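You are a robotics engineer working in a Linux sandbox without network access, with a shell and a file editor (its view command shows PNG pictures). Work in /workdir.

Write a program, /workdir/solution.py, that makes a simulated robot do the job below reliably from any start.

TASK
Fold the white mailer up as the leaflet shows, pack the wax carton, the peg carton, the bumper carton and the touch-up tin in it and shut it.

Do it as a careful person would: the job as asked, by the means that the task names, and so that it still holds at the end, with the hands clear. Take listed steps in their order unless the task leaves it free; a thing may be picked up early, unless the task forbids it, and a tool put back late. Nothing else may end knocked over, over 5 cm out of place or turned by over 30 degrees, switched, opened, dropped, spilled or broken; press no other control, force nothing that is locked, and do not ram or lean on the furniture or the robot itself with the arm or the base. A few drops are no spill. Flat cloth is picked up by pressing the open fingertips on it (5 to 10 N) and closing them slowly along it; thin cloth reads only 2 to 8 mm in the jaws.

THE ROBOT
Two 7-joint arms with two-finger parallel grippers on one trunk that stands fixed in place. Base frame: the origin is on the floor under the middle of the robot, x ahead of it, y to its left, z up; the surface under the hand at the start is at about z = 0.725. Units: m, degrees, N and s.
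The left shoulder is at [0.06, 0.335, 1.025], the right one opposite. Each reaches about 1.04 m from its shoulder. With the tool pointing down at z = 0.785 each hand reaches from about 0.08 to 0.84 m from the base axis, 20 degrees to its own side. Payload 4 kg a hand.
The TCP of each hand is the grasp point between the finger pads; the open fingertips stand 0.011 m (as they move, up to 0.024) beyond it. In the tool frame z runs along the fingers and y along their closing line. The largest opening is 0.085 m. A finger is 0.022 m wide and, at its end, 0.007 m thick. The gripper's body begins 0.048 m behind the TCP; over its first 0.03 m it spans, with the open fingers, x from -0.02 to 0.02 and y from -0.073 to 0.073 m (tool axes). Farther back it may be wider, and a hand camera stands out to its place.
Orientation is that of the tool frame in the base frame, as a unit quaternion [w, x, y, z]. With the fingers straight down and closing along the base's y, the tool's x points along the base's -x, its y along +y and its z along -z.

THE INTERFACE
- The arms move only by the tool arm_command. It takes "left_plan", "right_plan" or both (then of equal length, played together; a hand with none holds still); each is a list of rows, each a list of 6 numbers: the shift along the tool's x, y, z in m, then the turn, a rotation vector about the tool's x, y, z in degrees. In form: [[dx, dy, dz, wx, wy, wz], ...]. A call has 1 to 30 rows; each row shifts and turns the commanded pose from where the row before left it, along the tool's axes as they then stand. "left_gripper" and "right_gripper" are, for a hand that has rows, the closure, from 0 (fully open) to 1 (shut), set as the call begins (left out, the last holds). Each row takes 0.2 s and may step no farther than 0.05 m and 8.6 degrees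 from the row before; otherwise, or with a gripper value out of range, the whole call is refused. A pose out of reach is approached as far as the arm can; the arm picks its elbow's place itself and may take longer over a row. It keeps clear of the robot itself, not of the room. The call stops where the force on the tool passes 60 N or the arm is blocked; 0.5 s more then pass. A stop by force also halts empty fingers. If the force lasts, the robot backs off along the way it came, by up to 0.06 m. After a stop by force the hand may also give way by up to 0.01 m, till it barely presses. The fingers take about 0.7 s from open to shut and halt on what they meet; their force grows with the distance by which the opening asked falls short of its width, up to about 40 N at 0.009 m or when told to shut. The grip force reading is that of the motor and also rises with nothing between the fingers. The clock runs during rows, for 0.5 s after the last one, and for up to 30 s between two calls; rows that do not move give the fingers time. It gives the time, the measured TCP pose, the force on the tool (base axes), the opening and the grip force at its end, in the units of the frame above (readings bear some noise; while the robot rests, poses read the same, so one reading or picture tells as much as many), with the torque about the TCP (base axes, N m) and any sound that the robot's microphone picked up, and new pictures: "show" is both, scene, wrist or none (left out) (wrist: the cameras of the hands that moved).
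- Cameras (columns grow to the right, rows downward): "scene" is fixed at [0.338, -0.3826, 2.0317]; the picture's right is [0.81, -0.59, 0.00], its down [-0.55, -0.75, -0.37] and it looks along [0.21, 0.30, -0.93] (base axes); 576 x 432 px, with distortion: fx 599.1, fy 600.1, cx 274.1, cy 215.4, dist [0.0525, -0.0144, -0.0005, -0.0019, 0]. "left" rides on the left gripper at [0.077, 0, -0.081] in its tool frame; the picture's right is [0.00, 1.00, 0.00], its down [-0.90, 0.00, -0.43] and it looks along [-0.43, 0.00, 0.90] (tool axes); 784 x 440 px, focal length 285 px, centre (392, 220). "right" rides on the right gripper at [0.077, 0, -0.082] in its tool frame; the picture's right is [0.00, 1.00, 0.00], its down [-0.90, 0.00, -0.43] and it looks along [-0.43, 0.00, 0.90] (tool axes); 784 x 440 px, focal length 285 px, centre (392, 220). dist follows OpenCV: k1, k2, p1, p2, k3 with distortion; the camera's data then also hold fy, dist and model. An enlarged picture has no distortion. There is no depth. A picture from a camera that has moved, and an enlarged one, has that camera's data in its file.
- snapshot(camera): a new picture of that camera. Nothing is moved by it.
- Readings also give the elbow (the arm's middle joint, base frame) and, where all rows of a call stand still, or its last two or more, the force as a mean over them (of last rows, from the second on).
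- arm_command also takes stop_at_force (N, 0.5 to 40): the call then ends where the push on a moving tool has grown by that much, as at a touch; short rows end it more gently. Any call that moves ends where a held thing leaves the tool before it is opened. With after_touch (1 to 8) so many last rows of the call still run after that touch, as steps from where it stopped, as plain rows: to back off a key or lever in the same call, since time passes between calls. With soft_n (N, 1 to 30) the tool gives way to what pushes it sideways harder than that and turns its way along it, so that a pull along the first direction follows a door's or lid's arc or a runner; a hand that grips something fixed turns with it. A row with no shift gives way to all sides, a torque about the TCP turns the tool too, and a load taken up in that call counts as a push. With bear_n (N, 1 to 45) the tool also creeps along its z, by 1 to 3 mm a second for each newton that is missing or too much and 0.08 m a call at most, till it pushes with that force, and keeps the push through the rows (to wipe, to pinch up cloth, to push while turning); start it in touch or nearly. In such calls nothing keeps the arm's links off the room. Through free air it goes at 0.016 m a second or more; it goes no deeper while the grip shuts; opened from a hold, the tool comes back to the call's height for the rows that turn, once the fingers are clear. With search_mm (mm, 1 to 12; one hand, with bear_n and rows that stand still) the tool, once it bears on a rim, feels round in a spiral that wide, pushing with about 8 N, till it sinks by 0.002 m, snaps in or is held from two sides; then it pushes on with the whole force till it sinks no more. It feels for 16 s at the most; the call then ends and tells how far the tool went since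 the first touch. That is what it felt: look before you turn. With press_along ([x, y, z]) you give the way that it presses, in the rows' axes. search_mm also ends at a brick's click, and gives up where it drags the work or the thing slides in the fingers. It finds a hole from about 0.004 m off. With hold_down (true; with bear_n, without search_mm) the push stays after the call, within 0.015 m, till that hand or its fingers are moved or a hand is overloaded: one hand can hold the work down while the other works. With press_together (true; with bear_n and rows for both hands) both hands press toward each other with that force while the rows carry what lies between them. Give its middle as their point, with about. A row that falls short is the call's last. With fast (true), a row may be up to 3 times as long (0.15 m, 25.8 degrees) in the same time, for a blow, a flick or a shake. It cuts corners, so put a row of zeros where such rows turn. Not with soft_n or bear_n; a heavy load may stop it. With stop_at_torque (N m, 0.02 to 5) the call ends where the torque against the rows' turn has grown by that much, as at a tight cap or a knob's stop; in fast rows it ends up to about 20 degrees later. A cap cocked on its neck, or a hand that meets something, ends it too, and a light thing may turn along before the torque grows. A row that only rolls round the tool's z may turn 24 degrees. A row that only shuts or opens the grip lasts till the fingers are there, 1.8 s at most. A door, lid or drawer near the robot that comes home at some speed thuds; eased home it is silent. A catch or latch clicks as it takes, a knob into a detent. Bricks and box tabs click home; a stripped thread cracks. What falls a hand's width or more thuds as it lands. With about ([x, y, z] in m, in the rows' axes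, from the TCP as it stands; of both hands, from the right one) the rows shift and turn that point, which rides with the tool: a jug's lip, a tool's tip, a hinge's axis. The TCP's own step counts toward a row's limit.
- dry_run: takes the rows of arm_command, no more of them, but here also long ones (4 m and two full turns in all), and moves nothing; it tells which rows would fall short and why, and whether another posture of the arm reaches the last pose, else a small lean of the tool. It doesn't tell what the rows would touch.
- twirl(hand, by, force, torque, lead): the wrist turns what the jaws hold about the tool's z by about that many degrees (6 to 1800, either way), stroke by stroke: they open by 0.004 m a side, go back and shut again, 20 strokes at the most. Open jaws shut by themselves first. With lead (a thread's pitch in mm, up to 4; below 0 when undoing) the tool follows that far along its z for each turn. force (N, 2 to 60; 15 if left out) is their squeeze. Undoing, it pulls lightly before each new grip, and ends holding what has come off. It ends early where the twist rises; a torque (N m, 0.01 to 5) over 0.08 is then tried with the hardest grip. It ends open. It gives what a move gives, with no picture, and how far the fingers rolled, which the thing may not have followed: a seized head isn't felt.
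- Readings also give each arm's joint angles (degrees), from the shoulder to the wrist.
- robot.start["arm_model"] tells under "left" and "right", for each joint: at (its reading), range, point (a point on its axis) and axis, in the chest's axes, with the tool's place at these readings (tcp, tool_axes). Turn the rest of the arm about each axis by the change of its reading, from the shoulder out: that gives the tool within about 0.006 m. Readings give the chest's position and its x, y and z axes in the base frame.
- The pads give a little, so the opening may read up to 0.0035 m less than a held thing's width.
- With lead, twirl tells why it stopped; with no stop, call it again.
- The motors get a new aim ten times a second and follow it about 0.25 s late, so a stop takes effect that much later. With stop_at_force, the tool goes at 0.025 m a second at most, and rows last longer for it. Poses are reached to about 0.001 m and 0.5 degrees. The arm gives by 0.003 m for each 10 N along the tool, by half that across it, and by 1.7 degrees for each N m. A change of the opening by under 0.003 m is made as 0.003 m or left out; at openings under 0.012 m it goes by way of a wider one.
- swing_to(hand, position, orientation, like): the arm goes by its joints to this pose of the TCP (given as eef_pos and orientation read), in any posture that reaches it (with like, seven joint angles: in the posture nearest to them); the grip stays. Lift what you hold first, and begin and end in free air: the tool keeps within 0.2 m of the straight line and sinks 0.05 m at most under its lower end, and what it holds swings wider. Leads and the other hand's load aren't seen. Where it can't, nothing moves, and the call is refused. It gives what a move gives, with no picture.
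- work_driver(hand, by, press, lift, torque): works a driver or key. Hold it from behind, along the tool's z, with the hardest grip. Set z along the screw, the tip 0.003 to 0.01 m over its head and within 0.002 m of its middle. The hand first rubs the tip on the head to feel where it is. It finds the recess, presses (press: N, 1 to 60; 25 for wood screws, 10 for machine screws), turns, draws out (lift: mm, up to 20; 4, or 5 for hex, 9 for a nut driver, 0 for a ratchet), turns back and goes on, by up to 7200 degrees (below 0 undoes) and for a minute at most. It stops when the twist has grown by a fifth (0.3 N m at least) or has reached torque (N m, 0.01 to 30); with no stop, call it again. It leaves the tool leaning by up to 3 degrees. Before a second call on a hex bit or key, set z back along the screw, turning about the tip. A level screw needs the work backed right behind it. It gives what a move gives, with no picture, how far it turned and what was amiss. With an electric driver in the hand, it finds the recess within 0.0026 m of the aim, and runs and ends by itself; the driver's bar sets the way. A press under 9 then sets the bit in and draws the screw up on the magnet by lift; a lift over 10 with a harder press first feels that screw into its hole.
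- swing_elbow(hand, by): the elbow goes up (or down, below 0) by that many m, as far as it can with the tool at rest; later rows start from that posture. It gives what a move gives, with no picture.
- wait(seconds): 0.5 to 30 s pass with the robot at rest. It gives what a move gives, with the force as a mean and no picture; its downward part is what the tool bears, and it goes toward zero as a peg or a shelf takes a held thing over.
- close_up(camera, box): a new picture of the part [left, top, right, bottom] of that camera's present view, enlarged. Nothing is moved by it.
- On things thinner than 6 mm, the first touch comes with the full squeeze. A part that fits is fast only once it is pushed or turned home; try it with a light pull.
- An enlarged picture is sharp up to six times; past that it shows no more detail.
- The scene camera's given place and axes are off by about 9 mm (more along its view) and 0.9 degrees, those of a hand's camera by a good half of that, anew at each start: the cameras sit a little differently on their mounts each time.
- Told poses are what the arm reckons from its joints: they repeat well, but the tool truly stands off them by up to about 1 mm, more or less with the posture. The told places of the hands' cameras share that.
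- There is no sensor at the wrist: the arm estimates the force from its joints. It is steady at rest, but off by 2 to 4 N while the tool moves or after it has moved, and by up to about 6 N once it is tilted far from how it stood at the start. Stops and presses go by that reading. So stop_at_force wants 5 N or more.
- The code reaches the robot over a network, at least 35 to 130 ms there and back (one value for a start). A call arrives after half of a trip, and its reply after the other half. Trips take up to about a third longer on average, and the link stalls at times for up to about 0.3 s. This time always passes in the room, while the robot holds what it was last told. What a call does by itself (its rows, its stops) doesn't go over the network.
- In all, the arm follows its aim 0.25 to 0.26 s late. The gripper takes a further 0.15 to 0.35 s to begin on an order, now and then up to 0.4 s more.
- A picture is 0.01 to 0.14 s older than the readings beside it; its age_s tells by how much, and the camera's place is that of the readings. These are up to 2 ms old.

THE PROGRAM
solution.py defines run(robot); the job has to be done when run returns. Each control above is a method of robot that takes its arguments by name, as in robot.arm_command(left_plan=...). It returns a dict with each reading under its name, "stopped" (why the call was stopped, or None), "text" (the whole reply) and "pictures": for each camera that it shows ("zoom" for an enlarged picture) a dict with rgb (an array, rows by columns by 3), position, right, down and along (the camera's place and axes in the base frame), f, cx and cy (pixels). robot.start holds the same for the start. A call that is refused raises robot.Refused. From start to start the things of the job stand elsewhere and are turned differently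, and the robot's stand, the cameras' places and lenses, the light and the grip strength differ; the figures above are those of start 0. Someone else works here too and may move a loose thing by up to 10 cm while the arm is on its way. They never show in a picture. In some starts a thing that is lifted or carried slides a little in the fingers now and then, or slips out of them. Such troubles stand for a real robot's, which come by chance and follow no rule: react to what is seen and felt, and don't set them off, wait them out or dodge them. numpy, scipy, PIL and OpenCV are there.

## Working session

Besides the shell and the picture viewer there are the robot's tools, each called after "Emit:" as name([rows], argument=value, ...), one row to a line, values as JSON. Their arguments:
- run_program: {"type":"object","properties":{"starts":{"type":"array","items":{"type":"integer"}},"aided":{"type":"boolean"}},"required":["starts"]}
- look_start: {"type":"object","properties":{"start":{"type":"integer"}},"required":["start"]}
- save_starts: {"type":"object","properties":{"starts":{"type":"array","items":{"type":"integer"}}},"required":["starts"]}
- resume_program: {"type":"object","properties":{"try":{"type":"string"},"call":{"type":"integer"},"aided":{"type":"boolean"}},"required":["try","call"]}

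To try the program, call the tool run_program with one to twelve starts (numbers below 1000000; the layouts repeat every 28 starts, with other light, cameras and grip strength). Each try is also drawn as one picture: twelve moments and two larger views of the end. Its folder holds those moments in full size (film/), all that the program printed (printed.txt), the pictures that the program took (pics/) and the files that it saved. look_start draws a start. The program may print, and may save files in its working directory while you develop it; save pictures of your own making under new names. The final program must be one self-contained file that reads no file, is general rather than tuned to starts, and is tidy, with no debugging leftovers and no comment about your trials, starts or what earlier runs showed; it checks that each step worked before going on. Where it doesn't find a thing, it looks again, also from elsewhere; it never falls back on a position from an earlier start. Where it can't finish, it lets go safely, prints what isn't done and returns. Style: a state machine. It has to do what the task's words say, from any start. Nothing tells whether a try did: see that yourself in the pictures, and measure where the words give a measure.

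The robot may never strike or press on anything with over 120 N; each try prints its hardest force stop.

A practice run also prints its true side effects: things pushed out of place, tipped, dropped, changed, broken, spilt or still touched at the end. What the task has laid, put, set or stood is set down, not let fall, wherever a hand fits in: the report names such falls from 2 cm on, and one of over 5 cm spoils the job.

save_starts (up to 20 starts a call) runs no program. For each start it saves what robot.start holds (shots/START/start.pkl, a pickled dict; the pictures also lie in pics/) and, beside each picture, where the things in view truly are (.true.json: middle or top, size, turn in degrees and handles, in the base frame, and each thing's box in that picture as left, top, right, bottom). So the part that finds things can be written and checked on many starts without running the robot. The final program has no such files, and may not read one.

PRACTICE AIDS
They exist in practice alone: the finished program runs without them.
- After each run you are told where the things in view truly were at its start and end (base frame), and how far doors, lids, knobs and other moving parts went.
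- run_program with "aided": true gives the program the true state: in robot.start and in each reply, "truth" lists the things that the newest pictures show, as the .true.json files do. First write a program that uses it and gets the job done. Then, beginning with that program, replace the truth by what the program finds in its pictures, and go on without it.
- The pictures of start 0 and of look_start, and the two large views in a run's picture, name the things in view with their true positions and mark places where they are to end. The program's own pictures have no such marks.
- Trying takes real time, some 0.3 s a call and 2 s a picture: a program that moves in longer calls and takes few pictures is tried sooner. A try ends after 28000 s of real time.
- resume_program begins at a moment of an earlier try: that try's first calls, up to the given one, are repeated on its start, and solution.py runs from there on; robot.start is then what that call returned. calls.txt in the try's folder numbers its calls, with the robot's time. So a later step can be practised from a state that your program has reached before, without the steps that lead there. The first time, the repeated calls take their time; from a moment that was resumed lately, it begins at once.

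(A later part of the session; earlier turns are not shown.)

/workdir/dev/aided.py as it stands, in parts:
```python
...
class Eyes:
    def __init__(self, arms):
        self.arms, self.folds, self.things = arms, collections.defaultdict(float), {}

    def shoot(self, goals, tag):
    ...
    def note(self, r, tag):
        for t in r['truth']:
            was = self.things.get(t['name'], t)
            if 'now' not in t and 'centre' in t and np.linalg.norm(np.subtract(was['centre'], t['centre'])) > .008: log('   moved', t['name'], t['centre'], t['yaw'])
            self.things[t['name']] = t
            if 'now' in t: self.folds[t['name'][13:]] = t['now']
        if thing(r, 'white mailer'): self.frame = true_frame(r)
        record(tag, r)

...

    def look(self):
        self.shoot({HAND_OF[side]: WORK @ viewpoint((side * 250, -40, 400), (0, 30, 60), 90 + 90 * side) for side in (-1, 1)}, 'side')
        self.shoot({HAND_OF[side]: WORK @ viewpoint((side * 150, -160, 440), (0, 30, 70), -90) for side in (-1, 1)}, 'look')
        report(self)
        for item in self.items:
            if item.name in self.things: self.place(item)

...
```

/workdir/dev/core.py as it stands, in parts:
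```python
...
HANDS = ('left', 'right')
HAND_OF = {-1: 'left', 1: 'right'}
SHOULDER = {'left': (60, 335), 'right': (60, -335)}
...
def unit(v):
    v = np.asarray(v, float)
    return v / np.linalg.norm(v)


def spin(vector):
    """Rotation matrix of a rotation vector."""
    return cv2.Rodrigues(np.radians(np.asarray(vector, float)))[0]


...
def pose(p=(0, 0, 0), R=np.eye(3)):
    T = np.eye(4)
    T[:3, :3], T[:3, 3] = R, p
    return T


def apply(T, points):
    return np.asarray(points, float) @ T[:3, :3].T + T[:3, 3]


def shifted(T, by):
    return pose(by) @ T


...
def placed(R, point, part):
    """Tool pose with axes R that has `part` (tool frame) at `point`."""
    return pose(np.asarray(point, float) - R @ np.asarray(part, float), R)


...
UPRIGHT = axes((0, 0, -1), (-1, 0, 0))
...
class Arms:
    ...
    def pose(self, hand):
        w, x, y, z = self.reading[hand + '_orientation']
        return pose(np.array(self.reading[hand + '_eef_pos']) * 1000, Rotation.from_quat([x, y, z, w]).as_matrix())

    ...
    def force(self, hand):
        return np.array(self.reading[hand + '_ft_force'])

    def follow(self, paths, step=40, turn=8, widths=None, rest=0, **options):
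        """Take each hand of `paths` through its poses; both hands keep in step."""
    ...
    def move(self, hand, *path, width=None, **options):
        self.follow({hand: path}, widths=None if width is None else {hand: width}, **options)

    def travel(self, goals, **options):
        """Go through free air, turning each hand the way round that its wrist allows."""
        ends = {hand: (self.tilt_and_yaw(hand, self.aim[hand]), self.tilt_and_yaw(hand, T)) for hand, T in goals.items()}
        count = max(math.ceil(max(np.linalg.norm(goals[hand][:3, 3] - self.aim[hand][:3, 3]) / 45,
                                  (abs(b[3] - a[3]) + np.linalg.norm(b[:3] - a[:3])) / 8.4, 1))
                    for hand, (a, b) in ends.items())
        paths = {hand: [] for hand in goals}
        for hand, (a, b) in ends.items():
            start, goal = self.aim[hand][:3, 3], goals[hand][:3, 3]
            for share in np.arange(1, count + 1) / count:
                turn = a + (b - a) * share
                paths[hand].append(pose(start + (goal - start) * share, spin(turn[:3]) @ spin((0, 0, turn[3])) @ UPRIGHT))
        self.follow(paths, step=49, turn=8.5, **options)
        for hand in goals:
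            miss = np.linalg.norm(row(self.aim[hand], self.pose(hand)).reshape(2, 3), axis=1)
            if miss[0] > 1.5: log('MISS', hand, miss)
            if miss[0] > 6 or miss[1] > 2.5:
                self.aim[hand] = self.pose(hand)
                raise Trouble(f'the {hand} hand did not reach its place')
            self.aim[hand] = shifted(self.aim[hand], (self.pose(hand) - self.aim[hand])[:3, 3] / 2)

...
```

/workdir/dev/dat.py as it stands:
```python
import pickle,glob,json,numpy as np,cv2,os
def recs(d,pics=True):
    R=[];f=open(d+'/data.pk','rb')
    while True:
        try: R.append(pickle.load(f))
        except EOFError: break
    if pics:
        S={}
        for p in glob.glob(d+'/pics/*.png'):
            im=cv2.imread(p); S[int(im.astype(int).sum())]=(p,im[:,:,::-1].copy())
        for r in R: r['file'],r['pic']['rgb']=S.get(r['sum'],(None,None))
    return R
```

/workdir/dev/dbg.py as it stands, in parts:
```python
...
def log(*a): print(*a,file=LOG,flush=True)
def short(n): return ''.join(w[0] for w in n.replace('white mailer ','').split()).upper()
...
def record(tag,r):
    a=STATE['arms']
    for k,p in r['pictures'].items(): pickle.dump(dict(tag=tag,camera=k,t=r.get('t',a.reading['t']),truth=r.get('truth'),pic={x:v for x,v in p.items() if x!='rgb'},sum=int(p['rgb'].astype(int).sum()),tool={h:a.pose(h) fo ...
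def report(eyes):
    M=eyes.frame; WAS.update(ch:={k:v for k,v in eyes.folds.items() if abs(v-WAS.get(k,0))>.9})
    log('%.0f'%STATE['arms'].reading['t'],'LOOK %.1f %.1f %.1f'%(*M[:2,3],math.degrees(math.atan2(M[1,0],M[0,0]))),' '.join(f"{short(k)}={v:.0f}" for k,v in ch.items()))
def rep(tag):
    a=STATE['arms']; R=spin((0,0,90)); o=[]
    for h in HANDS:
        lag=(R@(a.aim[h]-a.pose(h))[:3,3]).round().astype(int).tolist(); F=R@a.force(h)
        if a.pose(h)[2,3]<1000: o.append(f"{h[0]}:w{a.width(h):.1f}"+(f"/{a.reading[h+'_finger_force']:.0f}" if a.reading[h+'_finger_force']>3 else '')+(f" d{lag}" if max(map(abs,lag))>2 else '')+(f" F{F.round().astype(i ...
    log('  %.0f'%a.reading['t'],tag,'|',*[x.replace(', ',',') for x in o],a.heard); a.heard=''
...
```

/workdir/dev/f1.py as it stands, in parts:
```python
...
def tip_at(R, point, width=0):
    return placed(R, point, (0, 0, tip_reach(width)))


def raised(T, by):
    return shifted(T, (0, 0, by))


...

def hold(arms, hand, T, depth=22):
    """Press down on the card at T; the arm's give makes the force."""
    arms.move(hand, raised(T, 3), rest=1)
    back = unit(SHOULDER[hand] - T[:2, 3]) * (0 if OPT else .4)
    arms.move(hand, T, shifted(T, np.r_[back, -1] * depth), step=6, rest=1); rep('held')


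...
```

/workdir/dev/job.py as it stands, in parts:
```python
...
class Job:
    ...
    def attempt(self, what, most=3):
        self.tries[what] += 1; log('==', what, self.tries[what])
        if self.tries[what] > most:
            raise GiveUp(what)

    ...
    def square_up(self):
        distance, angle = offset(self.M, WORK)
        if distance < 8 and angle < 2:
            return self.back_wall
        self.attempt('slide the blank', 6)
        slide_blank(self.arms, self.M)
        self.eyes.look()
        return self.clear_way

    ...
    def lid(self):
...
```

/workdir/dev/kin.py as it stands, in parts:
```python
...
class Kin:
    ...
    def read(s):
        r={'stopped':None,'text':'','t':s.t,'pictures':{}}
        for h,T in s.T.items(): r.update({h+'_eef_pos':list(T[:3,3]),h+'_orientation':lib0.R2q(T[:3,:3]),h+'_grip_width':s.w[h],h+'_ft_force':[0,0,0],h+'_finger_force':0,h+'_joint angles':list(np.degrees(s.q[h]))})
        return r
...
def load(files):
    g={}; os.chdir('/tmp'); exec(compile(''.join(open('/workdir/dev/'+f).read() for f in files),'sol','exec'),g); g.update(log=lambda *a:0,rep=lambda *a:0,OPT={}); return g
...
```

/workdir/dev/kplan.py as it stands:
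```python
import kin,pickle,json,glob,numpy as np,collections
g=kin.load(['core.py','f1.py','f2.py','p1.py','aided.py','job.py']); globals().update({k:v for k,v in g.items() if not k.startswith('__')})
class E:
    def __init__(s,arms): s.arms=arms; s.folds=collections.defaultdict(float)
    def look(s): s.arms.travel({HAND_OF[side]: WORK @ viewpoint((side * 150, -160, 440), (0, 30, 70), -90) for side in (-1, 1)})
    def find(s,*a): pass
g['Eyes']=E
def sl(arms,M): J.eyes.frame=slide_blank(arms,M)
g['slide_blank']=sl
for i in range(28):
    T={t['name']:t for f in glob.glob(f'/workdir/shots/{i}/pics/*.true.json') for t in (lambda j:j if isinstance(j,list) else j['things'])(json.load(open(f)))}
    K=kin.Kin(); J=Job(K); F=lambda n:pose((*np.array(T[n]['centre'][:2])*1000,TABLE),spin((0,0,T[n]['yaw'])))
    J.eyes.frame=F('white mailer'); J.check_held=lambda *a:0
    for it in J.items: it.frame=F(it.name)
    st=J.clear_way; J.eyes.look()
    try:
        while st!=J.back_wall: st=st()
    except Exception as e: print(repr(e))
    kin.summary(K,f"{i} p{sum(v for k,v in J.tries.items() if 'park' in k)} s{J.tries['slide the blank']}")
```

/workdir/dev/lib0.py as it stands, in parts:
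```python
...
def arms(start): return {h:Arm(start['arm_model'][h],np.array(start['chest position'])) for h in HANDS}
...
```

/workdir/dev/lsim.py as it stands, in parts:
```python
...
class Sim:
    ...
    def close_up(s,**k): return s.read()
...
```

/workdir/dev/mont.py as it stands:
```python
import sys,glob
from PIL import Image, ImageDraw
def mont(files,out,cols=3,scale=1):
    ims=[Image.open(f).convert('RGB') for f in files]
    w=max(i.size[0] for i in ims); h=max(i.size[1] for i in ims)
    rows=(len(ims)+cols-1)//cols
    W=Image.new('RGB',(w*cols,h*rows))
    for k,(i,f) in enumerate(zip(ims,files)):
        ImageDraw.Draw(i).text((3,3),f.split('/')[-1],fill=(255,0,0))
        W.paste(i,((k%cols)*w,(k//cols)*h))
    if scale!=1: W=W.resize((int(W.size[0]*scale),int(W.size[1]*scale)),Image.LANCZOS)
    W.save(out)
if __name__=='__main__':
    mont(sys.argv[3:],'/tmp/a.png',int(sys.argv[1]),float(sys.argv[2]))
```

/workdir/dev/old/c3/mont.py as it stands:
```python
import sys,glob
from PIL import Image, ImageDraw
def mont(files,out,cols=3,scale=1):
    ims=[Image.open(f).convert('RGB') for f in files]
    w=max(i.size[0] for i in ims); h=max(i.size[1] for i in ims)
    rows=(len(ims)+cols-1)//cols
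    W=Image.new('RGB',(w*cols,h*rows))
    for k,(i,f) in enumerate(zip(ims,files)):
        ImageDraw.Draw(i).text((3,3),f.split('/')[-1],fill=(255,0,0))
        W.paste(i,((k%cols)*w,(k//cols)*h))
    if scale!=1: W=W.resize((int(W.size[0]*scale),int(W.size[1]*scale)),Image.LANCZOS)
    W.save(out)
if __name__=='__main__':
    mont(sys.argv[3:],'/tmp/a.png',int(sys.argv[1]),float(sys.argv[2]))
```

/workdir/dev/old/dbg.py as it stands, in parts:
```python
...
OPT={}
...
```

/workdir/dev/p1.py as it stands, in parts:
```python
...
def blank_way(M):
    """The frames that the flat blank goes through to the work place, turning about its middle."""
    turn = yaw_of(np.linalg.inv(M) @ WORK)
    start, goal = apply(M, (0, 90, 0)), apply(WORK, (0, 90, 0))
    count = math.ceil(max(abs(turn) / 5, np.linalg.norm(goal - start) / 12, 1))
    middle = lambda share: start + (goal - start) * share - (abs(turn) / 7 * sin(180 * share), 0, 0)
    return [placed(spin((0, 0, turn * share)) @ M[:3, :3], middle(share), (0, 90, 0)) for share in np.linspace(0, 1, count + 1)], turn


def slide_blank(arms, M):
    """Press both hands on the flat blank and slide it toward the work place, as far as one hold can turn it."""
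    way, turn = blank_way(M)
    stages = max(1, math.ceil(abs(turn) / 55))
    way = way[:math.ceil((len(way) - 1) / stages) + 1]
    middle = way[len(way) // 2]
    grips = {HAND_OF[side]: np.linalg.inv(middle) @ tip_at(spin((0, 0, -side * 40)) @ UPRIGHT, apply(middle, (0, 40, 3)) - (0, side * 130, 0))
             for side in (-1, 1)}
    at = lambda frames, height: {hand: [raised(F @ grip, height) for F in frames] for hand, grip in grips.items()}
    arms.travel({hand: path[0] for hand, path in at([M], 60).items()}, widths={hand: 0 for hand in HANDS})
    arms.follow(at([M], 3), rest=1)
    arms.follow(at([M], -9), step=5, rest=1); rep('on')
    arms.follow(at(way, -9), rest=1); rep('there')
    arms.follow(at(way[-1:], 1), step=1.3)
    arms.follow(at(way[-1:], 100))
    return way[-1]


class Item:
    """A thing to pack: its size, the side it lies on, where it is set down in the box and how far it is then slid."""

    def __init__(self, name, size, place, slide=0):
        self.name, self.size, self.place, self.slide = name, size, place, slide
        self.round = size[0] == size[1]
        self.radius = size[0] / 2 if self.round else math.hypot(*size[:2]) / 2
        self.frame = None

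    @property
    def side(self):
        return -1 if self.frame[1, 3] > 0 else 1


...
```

View /tmp/a.png

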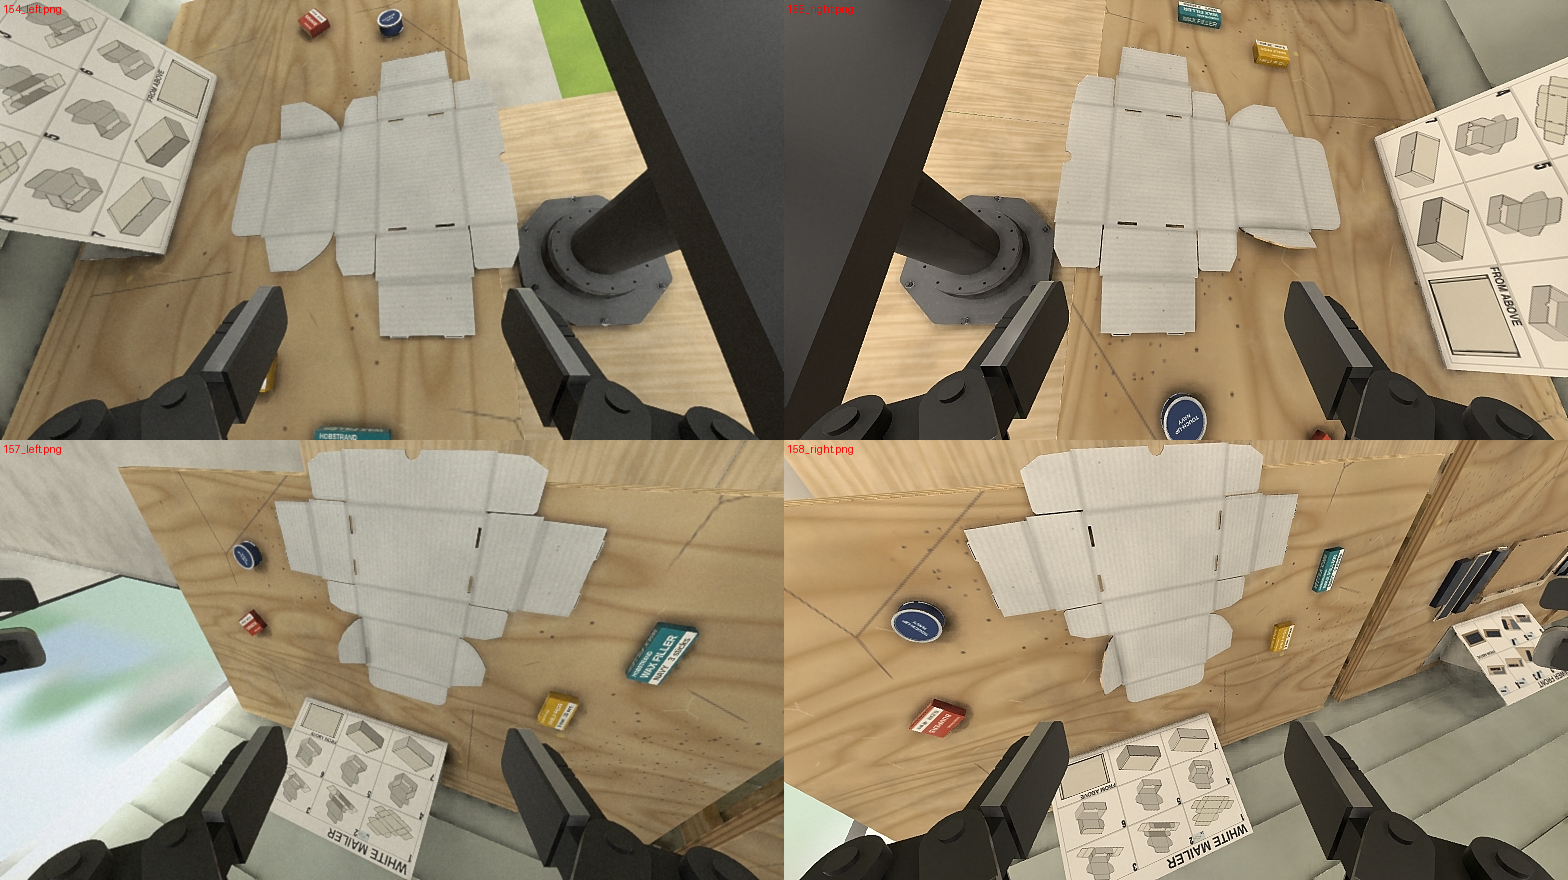

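```bash
cd /workdir/dev; cat > model.py <<'EOF'


# ---------------------------------------------------------------- the mailer

def box(x0, x1, y0, y1):
    return [(x0, y0), (x1, y0), (x1, y1), (x0, y1)]


def the_panels():
    """Each panel of the flat blank as (parent, point on its hinge, hinge's direction, outline); x is to the right, y toward the lid."""
    panels = {'base': (None, None, None, box(-108.3, 108.3, -66.6, 66.4)),
              'front wall': ('base', (0, -66.6), (-1, 0), box(-105, 105, -135, -66.6)),
              'back wall': ('base', (0, 66.4), (1, 0), box(-105, 105, 66.4, 134.3)),
              'lid': ('back wall', (0, 134.3), (1, 0), box(-97, 97, 134.3, 264)),
              'tuck flap': ('lid', (0, 264), (1, 0), [(-93, 264), (93, 264), (93, 304.5), (86.5, 320), (71, 326.5),
                                                      (-71, 326.5), (-86.5, 320), (-93, 304.5)])}
    for side, name in HAND_OF.items():
        for part, parent, hinge, outline in (
                ('front ear', 'front wall', 105, [(105, -133), (143, -131), (168.5, -117), (168.5, -70), (105, -70)]),
                ('back ear', 'back wall', 105, [(105, 70), (168.5, 70), (168.5, 117), (143, 131), (105, 133)]),
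                ('lid wing', 'lid', 97, [(97, 137), (120, 142), (135, 155), (156.6, 193), (156.6, 239), (97, 258)]),
                ('outer wall', 'base', 108.3, box(108.3, 176.3, -68.3, 68.3)),
                ('wall top', f'{name} outer wall', 176.3, box(176.3, 183, -64.3, 64.3)),
                ('inner wall', f'{name} wall top', 183, [(183, -64.3), (250, -61), (250, 61), (183, 64.3)])):
            panels[f'{name} {part}'] = parent, (side * hinge, 0), (0, -side), [(side * x, y) for x, y in outline[::side]]
    return panels


PANELS = the_panels()


def panel_frames(M, folds):
    frames = {'base': M}
    for name, (parent, point, axis, _) in PANELS.items():
        if parent:
            frames[name] = frames[parent] @ placed(spin(np.r_[axis, 0] * folds[name]), (*point, 1.5), (*point, 1.5))
    return frames
EOF
python3 - <<'EOF'
def sub(f,a,b,n=1):
    s=open(f).read(); assert a in s,(f,a); open(f,'w').write(s.replace(a,b) if n==0 else s.replace(a,b,n))
sub('aided.py',"""'side')
""","""'side')
        for name in ('tuck flap', 'right lid wing', 'left lid wing', 'lid', 'back wall', 'left back ear', 'right back ear'):
            if name in self.fresh: continue
            hand = 'right' if 'right' in name else 'left'; p = self.pics[hand]
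            d = apply(panel_frames(self.frame, self.folds)[name], (*np.mean(PANELS[name][3], 0), 1.5)) / 1000 - p['position']
            u, v = 392 + p['f'] * (d @ p['right']) / (d @ p['along']), 220 + p['f'] * (d @ p['down']) / (d @ p['along'])
            u, v = int(np.clip(u, 30, 750)), int(np.clip(v, 30, 410))
            self.note(self.arms.robot.close_up(camera=hand, box=[u - 28, v - 28, u + 28, v + 28]), 'zoom')
""")
sub('aided.py',"    def look(self):\n","    def look(self):\n        self.fresh = set()\n")
sub('aided.py',"        report(self)\n","        report(self)\n        if len(self.fresh) < 16: log('   stale', *[short(n) for n in PANELS if n not in self.fresh and n != 'base'])\n")
sub('aided.py',"if 'now' in t: self.folds[t['name'][13:]] = t['now']","if 'now' in t: self.folds[t['name'][13:]] = t['now']; self.fresh.add(t['name'][13:])")
sub('aided.py',"        record(tag, r)","        self.pics.update(r['pictures']); record(tag, r)")
sub('aided.py',"collections.defaultdict(float), {}\n","collections.defaultdict(float), {}; self.fresh = set(); self.pics = {}\n")
s=open('p1.py').read(); a=s.index('def slide_blank'); b=s.index('class Item')
s=s[:a]+'''PRESS_POINTS = [(x * side, y) for side in (-1, 1) for x, y in
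                ((215, 0), (140, 0), (135, -100), (135, 100), (125, 215), (50, 295), (50, -100))]


def slide_blank(arms, M):
    """Press both hands on the flat blank, far apart, and slide it toward the work place as far as one hold can turn it."""
    way, turn = blank_way(M)
    way = way[:math.ceil((len(way) - 1) / max(1, math.ceil(abs(turn) / 48))) + 1]
    middle = way[len(way) // 2]
    points = [(*point, 3) for point in PRESS_POINTS if all(465 < apply(F, (*point, 3))[0] < 740 for F in way)]
    grips = {}
    for side, hand in HAND_OF.items():
        point = min(apply(middle, points), key=lambda point: side * point[1])
        grips[hand] = np.linalg.inv(middle) @ tip_at(spin((0, 0, -side * 40)) @ UPRIGHT, point)
    at = lambda frames, depth: {hand: [pressed(hand, F @ grip, depth) for F in frames] for hand, grip in grips.items()}
    arms.travel({hand: raised(M @ grip, 60) for hand, grip in grips.items()}, widths={hand: 0 for hand in HANDS})
    arms.follow(at([M], -3), rest=1)
    arms.follow(at([M], 10), step=5, rest=1); rep('on')
    arms.follow(at(way, 10), rest=1); rep('there')
    arms.follow(at(way[-1:], -1), step=1.3)
    arms.follow({hand: [raised(arms.aim[hand], 100)] for hand in HANDS})
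    return way[-1]


'''+s[b:]
s=s.replace("max(abs(turn) / 5, np.linalg.norm(goal - start) / 12, 1)","max(abs(turn) / 2.5, np.linalg.norm(goal - start) / 8, 1)")
open('p1.py','w').write(s)
sub('f1.py','''def hold(arms, hand, T, depth=22):
    """Press down on the card at T; the arm's give makes the force."""
    arms.move(hand, raised(T, 3), rest=1)
    back = unit(SHOULDER[hand] - T[:2, 3]) * (0 if OPT else .4)
    arms.move(hand, T, shifted(T, np.r_[back, -1] * depth), step=6, rest=1); rep('held')
''','''def pressed(hand, T, depth):
    """The aim that presses straight down at T: the arm's give makes the force, and it gives outward too."""
    return shifted(T, np.r_[unit(SHOULDER[hand] - T[:2, 3]) * .4, -1] * depth)


def hold(arms, hand, T, depth=22):
    arms.move(hand, raised(T, 3), rest=1)
    arms.move(hand, T, pressed(hand, T, depth), step=6, rest=1); rep('held')
''')
sub('job.py',"self.attempt('slide the blank', 6)","self.attempt('slide the blank', 8)")
sub('core.py',"if miss[0] > 1.5: log","if miss[0] > 2.2: log")
EOF
sed -i "s/'core.py','f1.py'/'core.py','model.py','f1.py'/" kin.py kplan.py; python3 kplan.py | cut -c1-110 | awk '{print $1,$2,$3,$4,$8,$9,$16,$17,$NF}' | paste - - ; ./mk.sh core.py dbg.py model.py f1.py f2.py p1.py aided.py job.py
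```

```text
0 p3 s1 39s 468- 708 d 452- 135	1 p2 s1 30s 459- 677 d 452- 135
2 p2 s1 39s 406- 700 d 479- 135	3 p2 s1 45s 459- 682 d 452- 135
4 p3 s1 39s 459- 716 d 452- 135	5 p1 s1 22s 459- 622 d 479- 135
6 p2 s1 29s 451- 699 d 431- 135	7 p2 s1 32s 418- 658 d 452- 135
8 p1 s4 56s 422- 708 d 447- 135	9 p2 s1 29s 436- 558 d 452- 135
10 p2 s1 28s 459- 525 d 452- 135	11 p3 s1 40s 439- 686 d 405- 135
12 p2 s1 35s 459- 703 d 452- 135	13 p3 s4 81s 448- 660 d 408- 135
14 p2 s3 54s 436- 708 d 446- 135	15 p3 s1 45s 459- 710 d 443- 135
16 p3 s1 37s 459- 719 d 415- 135	17 p1 s1 20s 459- 546 d 452- 135
18 p2 s1 31s 451- 622 d 452- 135	19 p1 s1 19s 459- 563 d 452- 135
20 p2 s1 38s 407- 651 d 452- 135	21 p3 s1 36s 465- 708 d 406- 135
22 p2 s1 29s 459- 549 d 452- 135	23 p3 s1 37s 459- 640 d 452- 135
24 p2 s1 31s 421- 541 d 452- 135	25 p3 s1 35s 459- 558 d 452- 135
26 p2 s1 42s 440- 715 d 452- 135	27 p2 s1 31s 459- 628 d 450- 135
built
```

Emit:
run_program(starts=[8,31,40], aided=true)

```text
start 8: the program ran to its end; ended at 271 s after 191 calls; force stops 0; side effects: none; picture: runs/044_start8/film.png
truly, at the start (base frame, m): white mailer middle [0.689, -0.015, 0.726], turned 62.0 degrees; wax carton middle [0.659, 0.276, 0.733], turned -22.0 degrees; white mailer inside top [0.685, -0.013, 0.728], turned 62.0 degrees; peg carton middle [0.65, 0.373, 0.735], turned 176.0 degrees; bumper carton middle [0.72, -0.368, 0.734], turned 156.0 degrees; touch-up tin middle [0.622, -0.356, 0.737], turned -162.0 degrees; white mailer right lid wing middle [0.568, 0.187, 0.726], turned to 0.0 degrees (shut 90.0, open 0.0); white mailer tuck flap middle [0.428, 0.122, 0.726], turned to -0.0 degrees (shut 90.0, open 0.0); white mailer lid middle [0.512, 0.078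, 0.726], turned to 0.0 degrees (shut 90.0, open 0.0); white mailer right back ear middle [0.664, 0.151, 0.726], turned to 0.0 degrees (shut 90.0, open 0.0); white mailer left inner wall middle [0.588, -0.207, 0.726], turned to 0.0 degrees (shut 90.0, open 0.0); white mailer left wall top middle [0.605, -0.174, 0.726], turned to 0.0 degrees (shut 90.0, open 0.0); white mailer back wall middle [0.6, 0.032, 0.726], turned to -0.0 degrees (shut 90.0, open 0.0); white mailer left back ear middle [0.538, -0.088, 0.726], turned to 0.0 degrees (shut 90.0, open 0.0); white mailer left outer wall middle [0.622, -0.141, 0.726], turned to 0.0 degrees (shut 90.0, open 0.0); white mailer left lid wing middle [0.454, -0.03, 0.726], turned to 0.0 degrees (shut 90.0, open 0.0)
truly, at the end (base frame, m): white mailer middle [0.503, -0.001, 0.727], turned -90.0 degrees; wax carton middle [0.525, 0.37, 0.733], turned 0.0 degrees; white mailer inside top [0.507, -0.001, 0.728], turned -90.0 degrees; peg carton middle [0.65, 0.373, 0.735], turned 176.0 degrees; bumper carton middle [0.72, -0.368, 0.734], turned 156.0 degrees; touch-up tin middle [0.622, -0.356, 0.737], turned -162.0 degrees; white mailer right front ear middle [0.403, -0.136, 0.727], turned to 0.0 degrees (shut 90.0, open 0.0); white mailer left front ear middle [0.404, 0.134, 0.727], turned to 0.1 degrees (shut 90.0, open 0.0); white mailer left outer wall middle [0.503, 0.142, 0.727], turned to 0.0 degrees (shut 90.0, open 0.0); white mailer right outer wall middle [0.502, -0.143, 0.727], turned to 0.0 degrees (shut 90.0, open 0.0); white mailer left wall top middle [0.503, 0.179, 0.727], turned to -0.0 degrees (shut 90.0, open 0.0); white mailer right wall top middle [0.502, -0.181, 0.727], turned to -0.0 degrees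 (shut 90.0, open 0.0); white mailer left inner wall middle [0.503, 0.216, 0.727], turned to 0.0 degrees (shut 90.0, open 0.0); white mailer right inner wall middle [0.502, -0.217, 0.727], turned to 0.0 degrees (shut 90.0, open 0.0); white mailer front wall middle [0.402, -0.001, 0.726], turned to 0.0 degrees (shut 90.0, open 0.0); white mailer left back ear middle [0.602, 0.134, 0.727], turned to 0.1 degrees (shut 90.0, open 0.0)
truly, parts that move: white mailer right lid wing turns from 90 (shut) to 0 (open) degrees: 0 at the start, 0 to 56.8 on the way, 45.9 at the end; white mailer tuck flap turns from 90 (shut) to 0 (open) degrees: -0 at the start, -0 to -0 on the way, 0 at the end; white mailer lid turns from 90 (shut) to 0 (open) degrees: 0 at the start, 0 to 0 on the way, 0 at the end; white mailer right back ear turns from 90 (shut) to 0 (open) degrees: 0 at the start, 0 to 0 on the way, 0 at the end; white mailer left inner wall turns from 90 (shut) to 0 (open) degrees: 0 at the start, 0 to 0.1 on the way, 0 at the end; white mailer left wall top turns from 90 (shut) to 0 (open) degrees: 0 at the start, -0.1 to 0 on the way, -0 at the end; white mailer back wall turns from 90 (shut) to 0 (open) degrees: -0 at the start, -0 to -0 on the way, -0 at the end; white mailer left back ear turns from 90 (shut) to 0 (open) degrees: 0 at the start, 0 to 0.1 on the way, 0.1 at the end
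not done: lift wing

start 31: the program ran to its end; ended at 199 s after 156 calls; force stops 0; side effects: none; picture: runs/044_start31/film.png
truly, at the start (base frame, m): white mailer middle [0.614, -0.044, 0.726], turned -81.0 degrees; wax carton middle [0.604, 0.351, 0.733], turned -59.0 degrees; white mailer inside top [0.617, -0.044, 0.728], turned -81.0 degrees; peg carton middle [0.747, 0.235, 0.735], turned 112.0 degrees; bumper carton middle [0.722, -0.409, 0.734], turned -55.0 degrees; touch-up tin middle [0.545, -0.345, 0.737], turned -153.0 degrees; white mailer right front ear middle [0.537, -0.193, 0.726], turned to -0.0 degrees (shut 90.0, open 0.0); white mailer left inner wall middle [0.579, 0.17, 0.726], turned to 0.0 degrees (shut 90.0, open 0.0); white mailer left wall top middle [0.585, 0.133, 0.726], turned to 0.0 degrees (shut 90.0, open 0.0); white mailer left front ear middle [0.494, 0.073, 0.726], turned to -0.0 degrees (shut 90.0, open 0.0); white mailer right wall top middle [0.643, -0.222, 0.726], turned to 0.0 degrees (shut 90.0, open 0.0); white mailer right inner wall middle [0.648, -0.258, 0.726], turned to 0.0 degrees (shut 90.0, open 0.0); white mailer left outer wall middle [0.591, 0.096, 0.726], turned to 0.0 degrees (shut 90.0, open 0.0); white mailer right outer wall middle [0.636, -0.185, 0.726], turned to 0.0 degrees (shut 90.0, open 0.0); white mailer front wall middle [0.515, -0.06, 0.726], turned to 0.0 degrees (shut 90.0, open 0.0); white mailer left back ear middle [0.69, 0.105, 0.726], turned to 0.0 degrees (shut 90.0, open 0.0)
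truly, at the end (base frame, m): white mailer middle [0.505, 0.0, 0.727], turned -91.0 degrees; wax carton middle [0.579, 0.424, 0.733], turned -59.0 degrees; white mailer inside top [0.509, 0.0, 0.728], turned -91.0 degrees; peg carton middle [0.749, 0.289, 0.735], turned -180.0 degrees; bumper carton middle [0.722, -0.409, 0.734], turned -55.0 degrees; touch-up tin middle [0.545, -0.345, 0.737], turned -153.0 degrees; white mailer right front ear middle [0.405, -0.134, 0.727], turned to 0.0 degrees (shut 90.0, open 0.0); white mailer left front ear middle [0.407, 0.136, 0.727], turned to 0.0 degrees (shut 90.0, open 0.0); white mailer right outer wall middle [0.504, -0.143, 0.727], turned to 0.0 degrees (shut 90.0, open 0.0); white mailer left outer wall middle [0.507, 0.142, 0.727], turned to 0.0 degrees (shut 90.0, open 0.0); white mailer right wall top middle [0.503, -0.18, 0.727], turned to -0.0 degrees (shut 90.0, open 0.0); white mailer left wall top middle [0.507, 0.18, 0.727], turned to -0.1 degrees (shut 90.0, open 0.0); white mailer right inner wall middle [0.503, -0.217, 0.727], turned to 0.0 degrees (shut 90.0, open 0.0); white mailer left inner wall middle [0.507, 0.216, 0.727], turned to 0.1 degrees (shut 90.0, open 0.0); white mailer front wall middle [0.405, 0.001, 0.727], turned to 0.0 degrees (shut 90.0, open 0.0); white mailer right back ear middle [0.603, -0.136, 0.727], turned to 0.0 degrees (shut 90.0, open 0.0)
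truly, parts that move: white mailer right front ear turns from 90 (shut) to 0 (open) degrees: -0 at the start, -0 to -0 on the way, 0 at the end; white mailer left inner wall turns from 90 (shut) to 0 (open) degrees: 0 at the start, 0 to 0.1 on the way, 0.1 at the end; white mailer left wall top turns from 90 (shut) to 0 (open) degrees: 0 at the start, -0.1 to 0 on the way, -0.1 at the end; white mailer left front ear turns from 90 (shut) to 0 (open) degrees: -0 at the start, -0 to -0 on the way, 0 at the end; white mailer right wall top turns from 90 (shut) to 0 (open) degrees: 0 at the start, -0.1 to 0 on the way, -0 at the end; white mailer right inner wall turns from 90 (shut) to 0 (open) degrees: 0 at the start, 0 to 0.1 on the way, 0 at the end; white mailer left outer wall turns from 90 (shut) to 0 (open) degrees: 0 at the start, 0 to 0 on the way, 0 at the end; white mailer right outer wall turns from 90 (shut) to 0 (open) degrees: 0 at the start, 0 to 0 on the way, 0 at the end
not done: lift wing

start 40: the program ran to its end; ended at 203 s after 144 calls; force stops 0; side effects: none; picture: runs/044_start40/film.png
truly, at the start (base frame, m): white mailer middle [0.548, -0.125, 0.726], turned -88.0 degrees; wax carton middle [0.735, 0.147, 0.733], turned 64.0 degrees; white mailer inside top [0.552, -0.125, 0.728], turned -88.0 degrees; peg carton middle [0.906, 0.203, 0.735], turned -41.0 degrees; bumper carton middle [0.733, -0.375, 0.734], turned -171.0 degrees; touch-up tin middle [0.607, -0.515, 0.737], turned 168.0 degrees; white mailer right front ear middle [0.454, -0.263, 0.726], turned to -0.0 degrees (shut 90.0, open 0.0); white mailer right outer wall middle [0.554, -0.267, 0.726], turned to 0.0 degrees (shut 90.0, open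 0.0); white mailer right wall top middle [0.555, -0.304, 0.726], turned to 0.0 degrees (shut 90.0, open 0.0); white mailer right inner wall middle [0.556, -0.341, 0.726], turned to 0.0 degrees (shut 90.0, open 0.0); white mailer front wall middle [0.448, -0.129, 0.726], turned to 0.0 degrees (shut 90.0, open 0.0); white mailer right back ear middle [0.652, -0.256, 0.726], turned to 0.0 degrees (shut 90.0, open 0.0); white mailer back wall middle [0.649, -0.121, 0.726], turned to -0.0 degrees (shut 90.0, open 0.0); white mailer left front ear middle [0.443, 0.006, 0.726], turned to -0.0 degrees (shut 90.0, open 0.0); white mailer right lid wing middle [0.753, -0.239, 0.726], turned to 0.0 degrees (shut 90.0, open 0.0); white mailer left outer wall middle [0.542, 0.018, 0.726], turned to 0.0 degrees (shut 90.0, open 0.0)
truly, at the end (base frame, m): white mailer middle [0.504, -0.002, 0.727], turned -91.0 degrees; wax carton middle [0.645, 0.36, 0.733], turned 0.0 degrees; white mailer inside top [0.508, -0.002, 0.728], turned -91.0 degrees; peg carton middle [0.751, 0.291, 0.735], turned 0.0 degrees; bumper carton middle [0.733, -0.375, 0.734], turned -171.0 degrees; touch-up tin middle [0.607, -0.515, 0.737], turned 168.0 degrees; white mailer right front ear middle [0.402, -0.135, 0.727], turned to 0.0 degrees (shut 90.0, open 0.0); white mailer left front ear middle [0.407, 0.135, 0.727], turned to 0.0 degrees (shut 90.0, open 0.0); white mailer right outer wall middle [0.501, -0.144, 0.727], turned to 0.0 degrees (shut 90.0, open 0.0); white mailer left outer wall middle [0.507, 0.141, 0.727], turned to 0.0 degrees (shut 90.0, open 0.0); white mailer left wall top middle [0.508, 0.178, 0.727], turned to -0.0 degrees (shut 90.0, open 0.0); white mailer right wall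 top middle [0.501, -0.182, 0.727], turned to -0.0 degrees (shut 90.0, open 0.0); white mailer left inner wall middle [0.508, 0.215, 0.727], turned to 0.0 degrees (shut 90.0, open 0.0); white mailer right inner wall middle [0.5, -0.218, 0.727], turned to 0.0 degrees (shut 90.0, open 0.0); white mailer front wall middle [0.404, 0.0, 0.726], turned to 0.0 degrees (shut 90.0, open 0.0); white mailer right back ear middle [0.601, -0.139, 0.727], turned to 0.0 degrees (shut 90.0, open 0.0)
truly, parts that move: white mailer right front ear turns from 90 (shut) to 0 (open) degrees: -0 at the start, -0 to -0 on the way, 0 at the end; white mailer right outer wall turns from 90 (shut) to 0 (open) degrees: 0 at the start, 0 to 0 on the way, 0 at the end; white mailer right wall top turns from 90 (shut) to 0 (open) degrees: 0 at the start, -0.1 to 0 on the way, -0 at the end; white mailer right inner wall turns from 90 (shut) to 0 (open) degrees: 0 at the start, 0 to 0.1 on the way, 0 at the end; white mailer front wall turns from 90 (shut) to 0 (open) degrees: 0 at the start, 0 to 0 on the way, 0 at the end; white mailer right back ear turns from 90 (shut) to 0 (open) degrees: 0 at the start, 0 to 0 on the way, 0 at the end; white mailer back wall turns from 90 (shut) to 0 (open) degrees: -0 at the start, -0 to -0 on the way, -0 at the end; white mailer left front ear turns from 90 (shut) to 0 (open) degrees: -0 at the start, -0 to -0 on the way, 0 at the end
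not done: lift wing
```

```bash
cd /workdir/runs; for d in 044_*; do echo $d; grep -v -E "^  +[0-9]|moved|MISS" $d/log.txt | cut -c1-130; done
```

```text
044_start31
== survey 1
19 LOOK 614.0 -44.0 -81.0 
   stale BW L TF LLW RBE RLW
== park wax carton 1
!! TROUBLE the wax carton is not in the fingers
== trouble 1
42 LOOK 614.0 -44.0 -81.0 
   stale BW L TF LLW RBE RLW
== park peg carton 1
== slide the blank 1
91 LOOK 519.0 -7.0 -89.0 
   stale BW L TF LLW RLW
== slide the blank 2
108 LOOK 506.0 -1.0 -91.0 
   stale BW L TF LLW RLW
== lift wing 1
138 LOOK 506.0 -1.0 -91.0 
   stale BW L TF LLW RLW
== lift wing 2
168 LOOK 505.0 0.0 -91.0 
   stale BW L TF LLW RLW
== lift wing 3
198 LOOK 505.0 0.0 -91.0 
   stale BW L TF LLW RLW
== lift wing 4
044_start40
== survey 1
33 LOOK 548.0 -125.0 -88.0 
   stale L TF LLW RLW
== park peg carton 1
== park wax carton 1
== slide the blank 1
91 LOOK 509.0 -14.0 -91.0 
   stale BW L TF LLW RLW
== slide the blank 2
108 LOOK 505.0 -2.0 -91.0 
   stale BW L TF LLW RLW
== lift wing 1
139 LOOK 505.0 -2.0 -91.0 
   stale BW L TF LLW RLW
== lift wing 2
172 LOOK 504.0 -2.0 -91.0 
   stale BW L TF LLW RLW
== lift wing 3
203 LOOK 504.0 -2.0 -91.0 
   stale BW L TF LLW RLW
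== lift wing 4
044_start8
== survey 1
20 LOOK 689.0 -15.0 62.0 
   stale FW LFE RFE ROW RWT RIW
== park wax carton 1
== slide the blank 1
63 LOOK 641.0 -62.0 28.0 
   stale RFE RBE ROW RWT RIW
== slide the blank 2
86 LOOK 588.0 -82.0 -5.0 
   stale RBE RLW ROW RWT RIW
== slide the blank 3
110 LOOK 538.0 -72.0 -41.0 
   stale L TF RBE RLW
== slide the blank 4
132 LOOK 512.0 -45.0 -62.0 
   stale BW L TF RBE RLW
== slide the blank 5
155 LOOK 504.0 -7.0 -88.0 
   stale BW L TF LLW RLW
== slide the blank 6
174 LOOK 504.0 -1.0 -90.0 
   stale BW L TF LLW RLW
== lift wing 1
208 LOOK 503.0 -1.0 -90.0 
   stale BW L TF LLW RLW
== lift wing 2
240 LOOK 503.0 -1.0 -90.0 
   stale BW L TF LLW RLW
== lift wing 3
271 LOOK 503.0 -1.0 -90.0 
   stale BW L TF LLW RLW
== lift wing 4
```

```bash
cd /workdir/dev; python3 - <<'EOF'
import dat,numpy as np
R=dat.recs('/workdir/runs/044_start31',False)
for r in [R[0],R[1],R[4],R[8],R[9],R[-3],R[-1]]:
    P=[t for t in r['truth'] if 'now' in t]
    print(r['tag'],r['camera'],len(r['truth']))
    for h in ('left','right'): print('  ',h,[int(np.linalg.norm(np.array(t['centre'])*1000-r['tool'][h][:3,3])) for t in P])
EOF
sed -n 5,12p ../runs/044_start31/log.txt; grep -B1 -A3 "lift wing 1" ../runs/044_start31/log.txt
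```

```text
survey left 6
   left []
   right []
survey right 6
   left []
   right []
survey left 16
   left [466, 332, 333, 335, 493, 339, 479, 463, 520, 402]
   right [332, 432, 457, 409, 339, 419, 343, 349, 350, 356]
zoom zoom 16
   left [526, 312, 324, 570, 538, 601, 336, 341, 420, 379]
   right [300, 514, 486, 333, 334, 335, 429, 460, 345, 499]
zoom zoom 16
   left [526, 312, 324, 570, 538, 601, 336, 341, 420, 379]
   right [300, 514, 486, 333, 334, 335, 429, 460, 345, 499]
zoom zoom 16
   left [544, 291, 513, 296, 483, 307, 483, 319, 330, 490]
   right [290, 542, 296, 512, 306, 481, 317, 481, 490, 330]
look right 16
   left [466, 385, 474, 389, 496, 392, 520, 399, 406, 494]
   right [384, 465, 389, 473, 392, 495, 399, 518, 405, 418]
  28 grip (40, 0, 8, 0) | l:w35.3 
  29 up | l:w35.3 
!! TROUBLE the wax carton is not in the fingers
== trouble 1
   moved wax carton [0.579, 0.424, 0.733] -59.0
42 LOOK 614.0 -44.0 -81.0 
   stale BW L TF LLW RBE RLW
== park peg carton 1
   stale BW L TF LLW RLW
== lift wing 1
  115 held | l:w0.0/16 d[-3,-9,-25] F[-1,2,27] r:w25.6 
  118 table | l:w0.0/16 d[-3,-9,-25] F[-1,2,27] r:w25.6 
  119 bite | l:w0.0/15 d[-3,-9,-25] F[-1,2,27] r:w25.6 
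```

```bash
cd /workdir/runs; for d in 044_*; do echo $d; grep -A7 "lift wing 1" $d/log.txt | cut -c1-130 | sed 's/l:w0.0[^r]*//'; done; python3 ../dev/mont.py 3 .6 $(for d in 044_*; do ls $d/pics/*right.png | tail -6 | head -1; done)
```

```text
044_start31
== lift wing 1
  115 held | r:w25.6 
  118 table | r:w25.6 
  119 bite | r:w25.6 
  123 edge | r:w25.6 d[-4,0,0] F[7,0,3] 
  129 wing | r:w25.6 
138 LOOK 506.0 -1.0 -91.0 
   stale BW L TF LLW RLW
044_start40
== lift wing 1
  116 held | r:w26.1 
  118 table | r:w26.1 
  120 bite | r:w26.1 d[-5,0,-2] 
  123 edge | r:w26.4 d[-5,1,0] 
  129 wing | r:w26.1 
139 LOOK 505.0 -2.0 -91.0 
   stale BW L TF LLW RLW
044_start8
== lift wing 1
  182 held | r:w26.5 
  186 table | r:w26.5 
  187 bite | r:w25.9 d[-5,-1,-2] F[7,0,4] 
  191 edge | r:w26.5 d[-5,-1,0] 
  196 wing | r:w26.5 
208 LOOK 503.0 -1.0 -90.0 
   stale BW L TF LLW RLW
```

View /tmp/a.png

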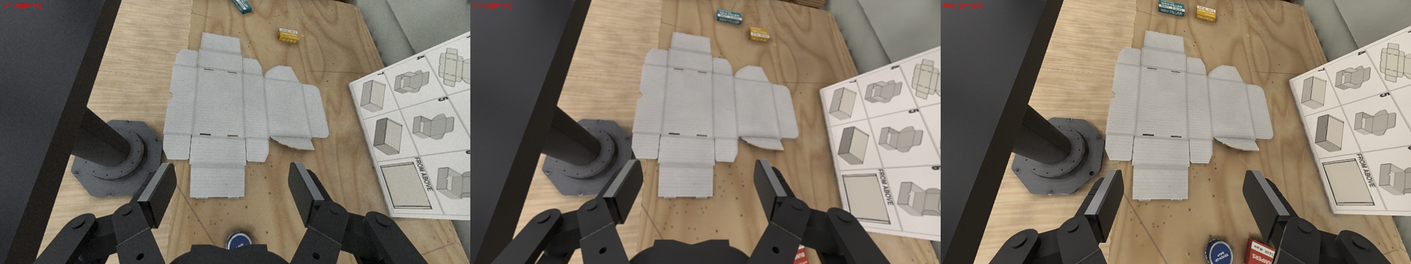

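```bash
cd /workdir; python3 - <<'EOF'
import pickle,numpy as np,sys,glob
sys.path.insert(0,'dev'); import lib0,dat
np.set_printoptions(precision=1,suppress=True,linewidth=150)
def show(i,h,p,T):
    R=T[:3,:3]; print(i,h[0],R.T@(np.array(p['position'])*1000-T[:3,3]),(R.T@p['along']*100),R.T@p['right']*100,round(p['f'],1),p['cx'],p['cy'],p.get('dist'),p.get('rgb',np.zeros((0,0))).shape[:2])
for i in [0,1,2,3,4,5,6,1008,1009,1010,1011,1012]:
    s=pickle.load(open(f'shots/{i}/start.pkl','rb'))
    for h in ('left',): show(i,h,s['pictures'][h],lib0.pose(np.array(s[h+'_eef_pos'])*1000,lib0.q2R(s[h+'_orientation'])))
for d in sorted(glob.glob('runs/044*')):
    for r in dat.recs(d,False)[:2]: show(d[-3:],r['camera'],r['pic'],r['tool'][r['camera']])
print(r['pic'].keys())
EOF
```

```text
0 l [ 77.3  -0.3 -80.7] [-43.2  -0.   90.2] [  0.1 100.    0.1] 284.8 392.0 220.0 None (440, 784)
1 l [ 77.3   0.  -80.5] [-42.9   0.   90.3] [  0.1 100.    0. ] 284.8 392.0 220.0 None (440, 784)
2 l [ 76.5  -0.4 -80.8] [-43.   -0.2  90.3] [ -0.2 100.    0.1] 284.8 392.0 220.0 None (440, 784)
3 l [ 77.    0.  -80.9] [-42.8  -0.   90.4] [ -0. 100.   0.] 284.8 392.0 220.0 None (440, 784)
4 l [ 77.1  -0.5 -81.1] [-42.9   0.   90.4] [  0.1 100.    0. ] 284.8 392.0 220.0 None (440, 784)
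5 l [ 76.3   0.1 -79.1] [-43.1   0.2  90.2] [  0.1 100.   -0.2] 284.8 392.0 220.0 None (440, 784)
6 l [ 77.1  -0.4 -80.7] [-43.   -0.1  90.3] [  0.1 100.    0.1] 284.8 392.0 220.0 None (440, 784)
1008 l [ 77.   -0.3 -80.4] [-43.1   0.   90.2] [  0. 100.   0.] 284.8 392.0 220.0 None (440, 784)
1009 l [ 77.1  -0.7 -80.6] [-43.   -0.1  90.3] [  0.  100.    0.1] 284.8 392.0 220.0 None (440, 784)
1010 l [ 76.3  -0.3 -80.4] [-43.    0.   90.3] [  0.1 100.   -0. ] 284.8 392.0 220.0 None (440, 784)
1011 l [ 76.8  -0.4 -80.8] [-43.1   0.2  90.2] [  0.1 100.   -0.2] 284.8 392.0 220.0 None (440, 784)
1012 l [ 76.5  -0.2 -80.3] [-43.    0.   90.3] [ -0. 100.  -0.] 284.8 392.0 220.0 None (440, 784)
t31 l [ 76.8   0.8 -80.6] [-42.9   0.   90.4] [  0.1 100.    0. ] 284.8 392.0 220.0 None (0, 0)
t31 r [ 77.8  -0.1 -81.8] [-43.    0.   90.3] [ -0.1 100.   -0.1] 284.8 392.0 220.0 None (0, 0)
t40 l [ 77.    0.3 -80.8] [-43.1  -0.1  90.2] [ -0.2 100.    0.1] 284.8 392.0 220.0 None (0, 0)
t40 r [ 74.6   0.2 -77.3] [-43.   -0.1  90.3] [ -0.1 100.    0.1] 284.8 392.0 220.0 None (0, 0)
rt8 l [ 77.    0.2 -80.7] [-43.    0.1  90.3] [  0.  100.   -0.1] 284.8 392.0 220.0 None (0, 0)
rt8 r [ 77.1   1.  -81.7] [-43.1   0.1  90.2] [  0.1 100.    0. ] 284.8 392.0 220.0 None (0, 0)
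dict_keys(['position', 'right', 'down', 'along', 'f', 'cx', 'cy', 'age_s'])
```

```bash
cd /workdir/dev; python3 - <<'EOF'
import dat,glob,numpy as np
F=[]
for d in ('044_start31','044_start8'):
    R=dat.recs('/workdir/runs/'+d)
    for tag in ('side','look'):
        r=[r for r in R if r['tag']==tag and r['camera']=='right'][-1]; F.append(r['file']); print(r['file'],r['pic']['f'],np.round(r['pic']['position'],4),np.round(r['pic']['along'],3),r['width'],r['pic']['age_s'])
import mont; mont.mont(F,'/tmp/a.png',2,1)
EOF
```

```text
/workdir/runs/044_start31/pics/173_right.png 284.8 [ 0.458  -0.2486  1.1252] [ 0.191  0.36  -0.913] {'left': 85.0, 'right': 85.3} 0.12
/workdir/runs/044_start31/pics/181_right.png 284.8 [ 0.3397 -0.1464  1.1658] [ 0.645  0.274 -0.713] {'left': 85.0, 'right': 85.3} 0.118
/workdir/runs/044_start8/pics/212_right.png 284.8 [ 0.4591 -0.2489  1.1254] [ 0.191  0.357 -0.914] {'left': 84.8, 'right': 85.1} 0.047
/workdir/runs/044_start8/pics/220_right.png 284.8 [ 0.3396 -0.147   1.1658] [ 0.647  0.277 -0.711] {'left': 84.8, 'right': 85.1} 0.037
```

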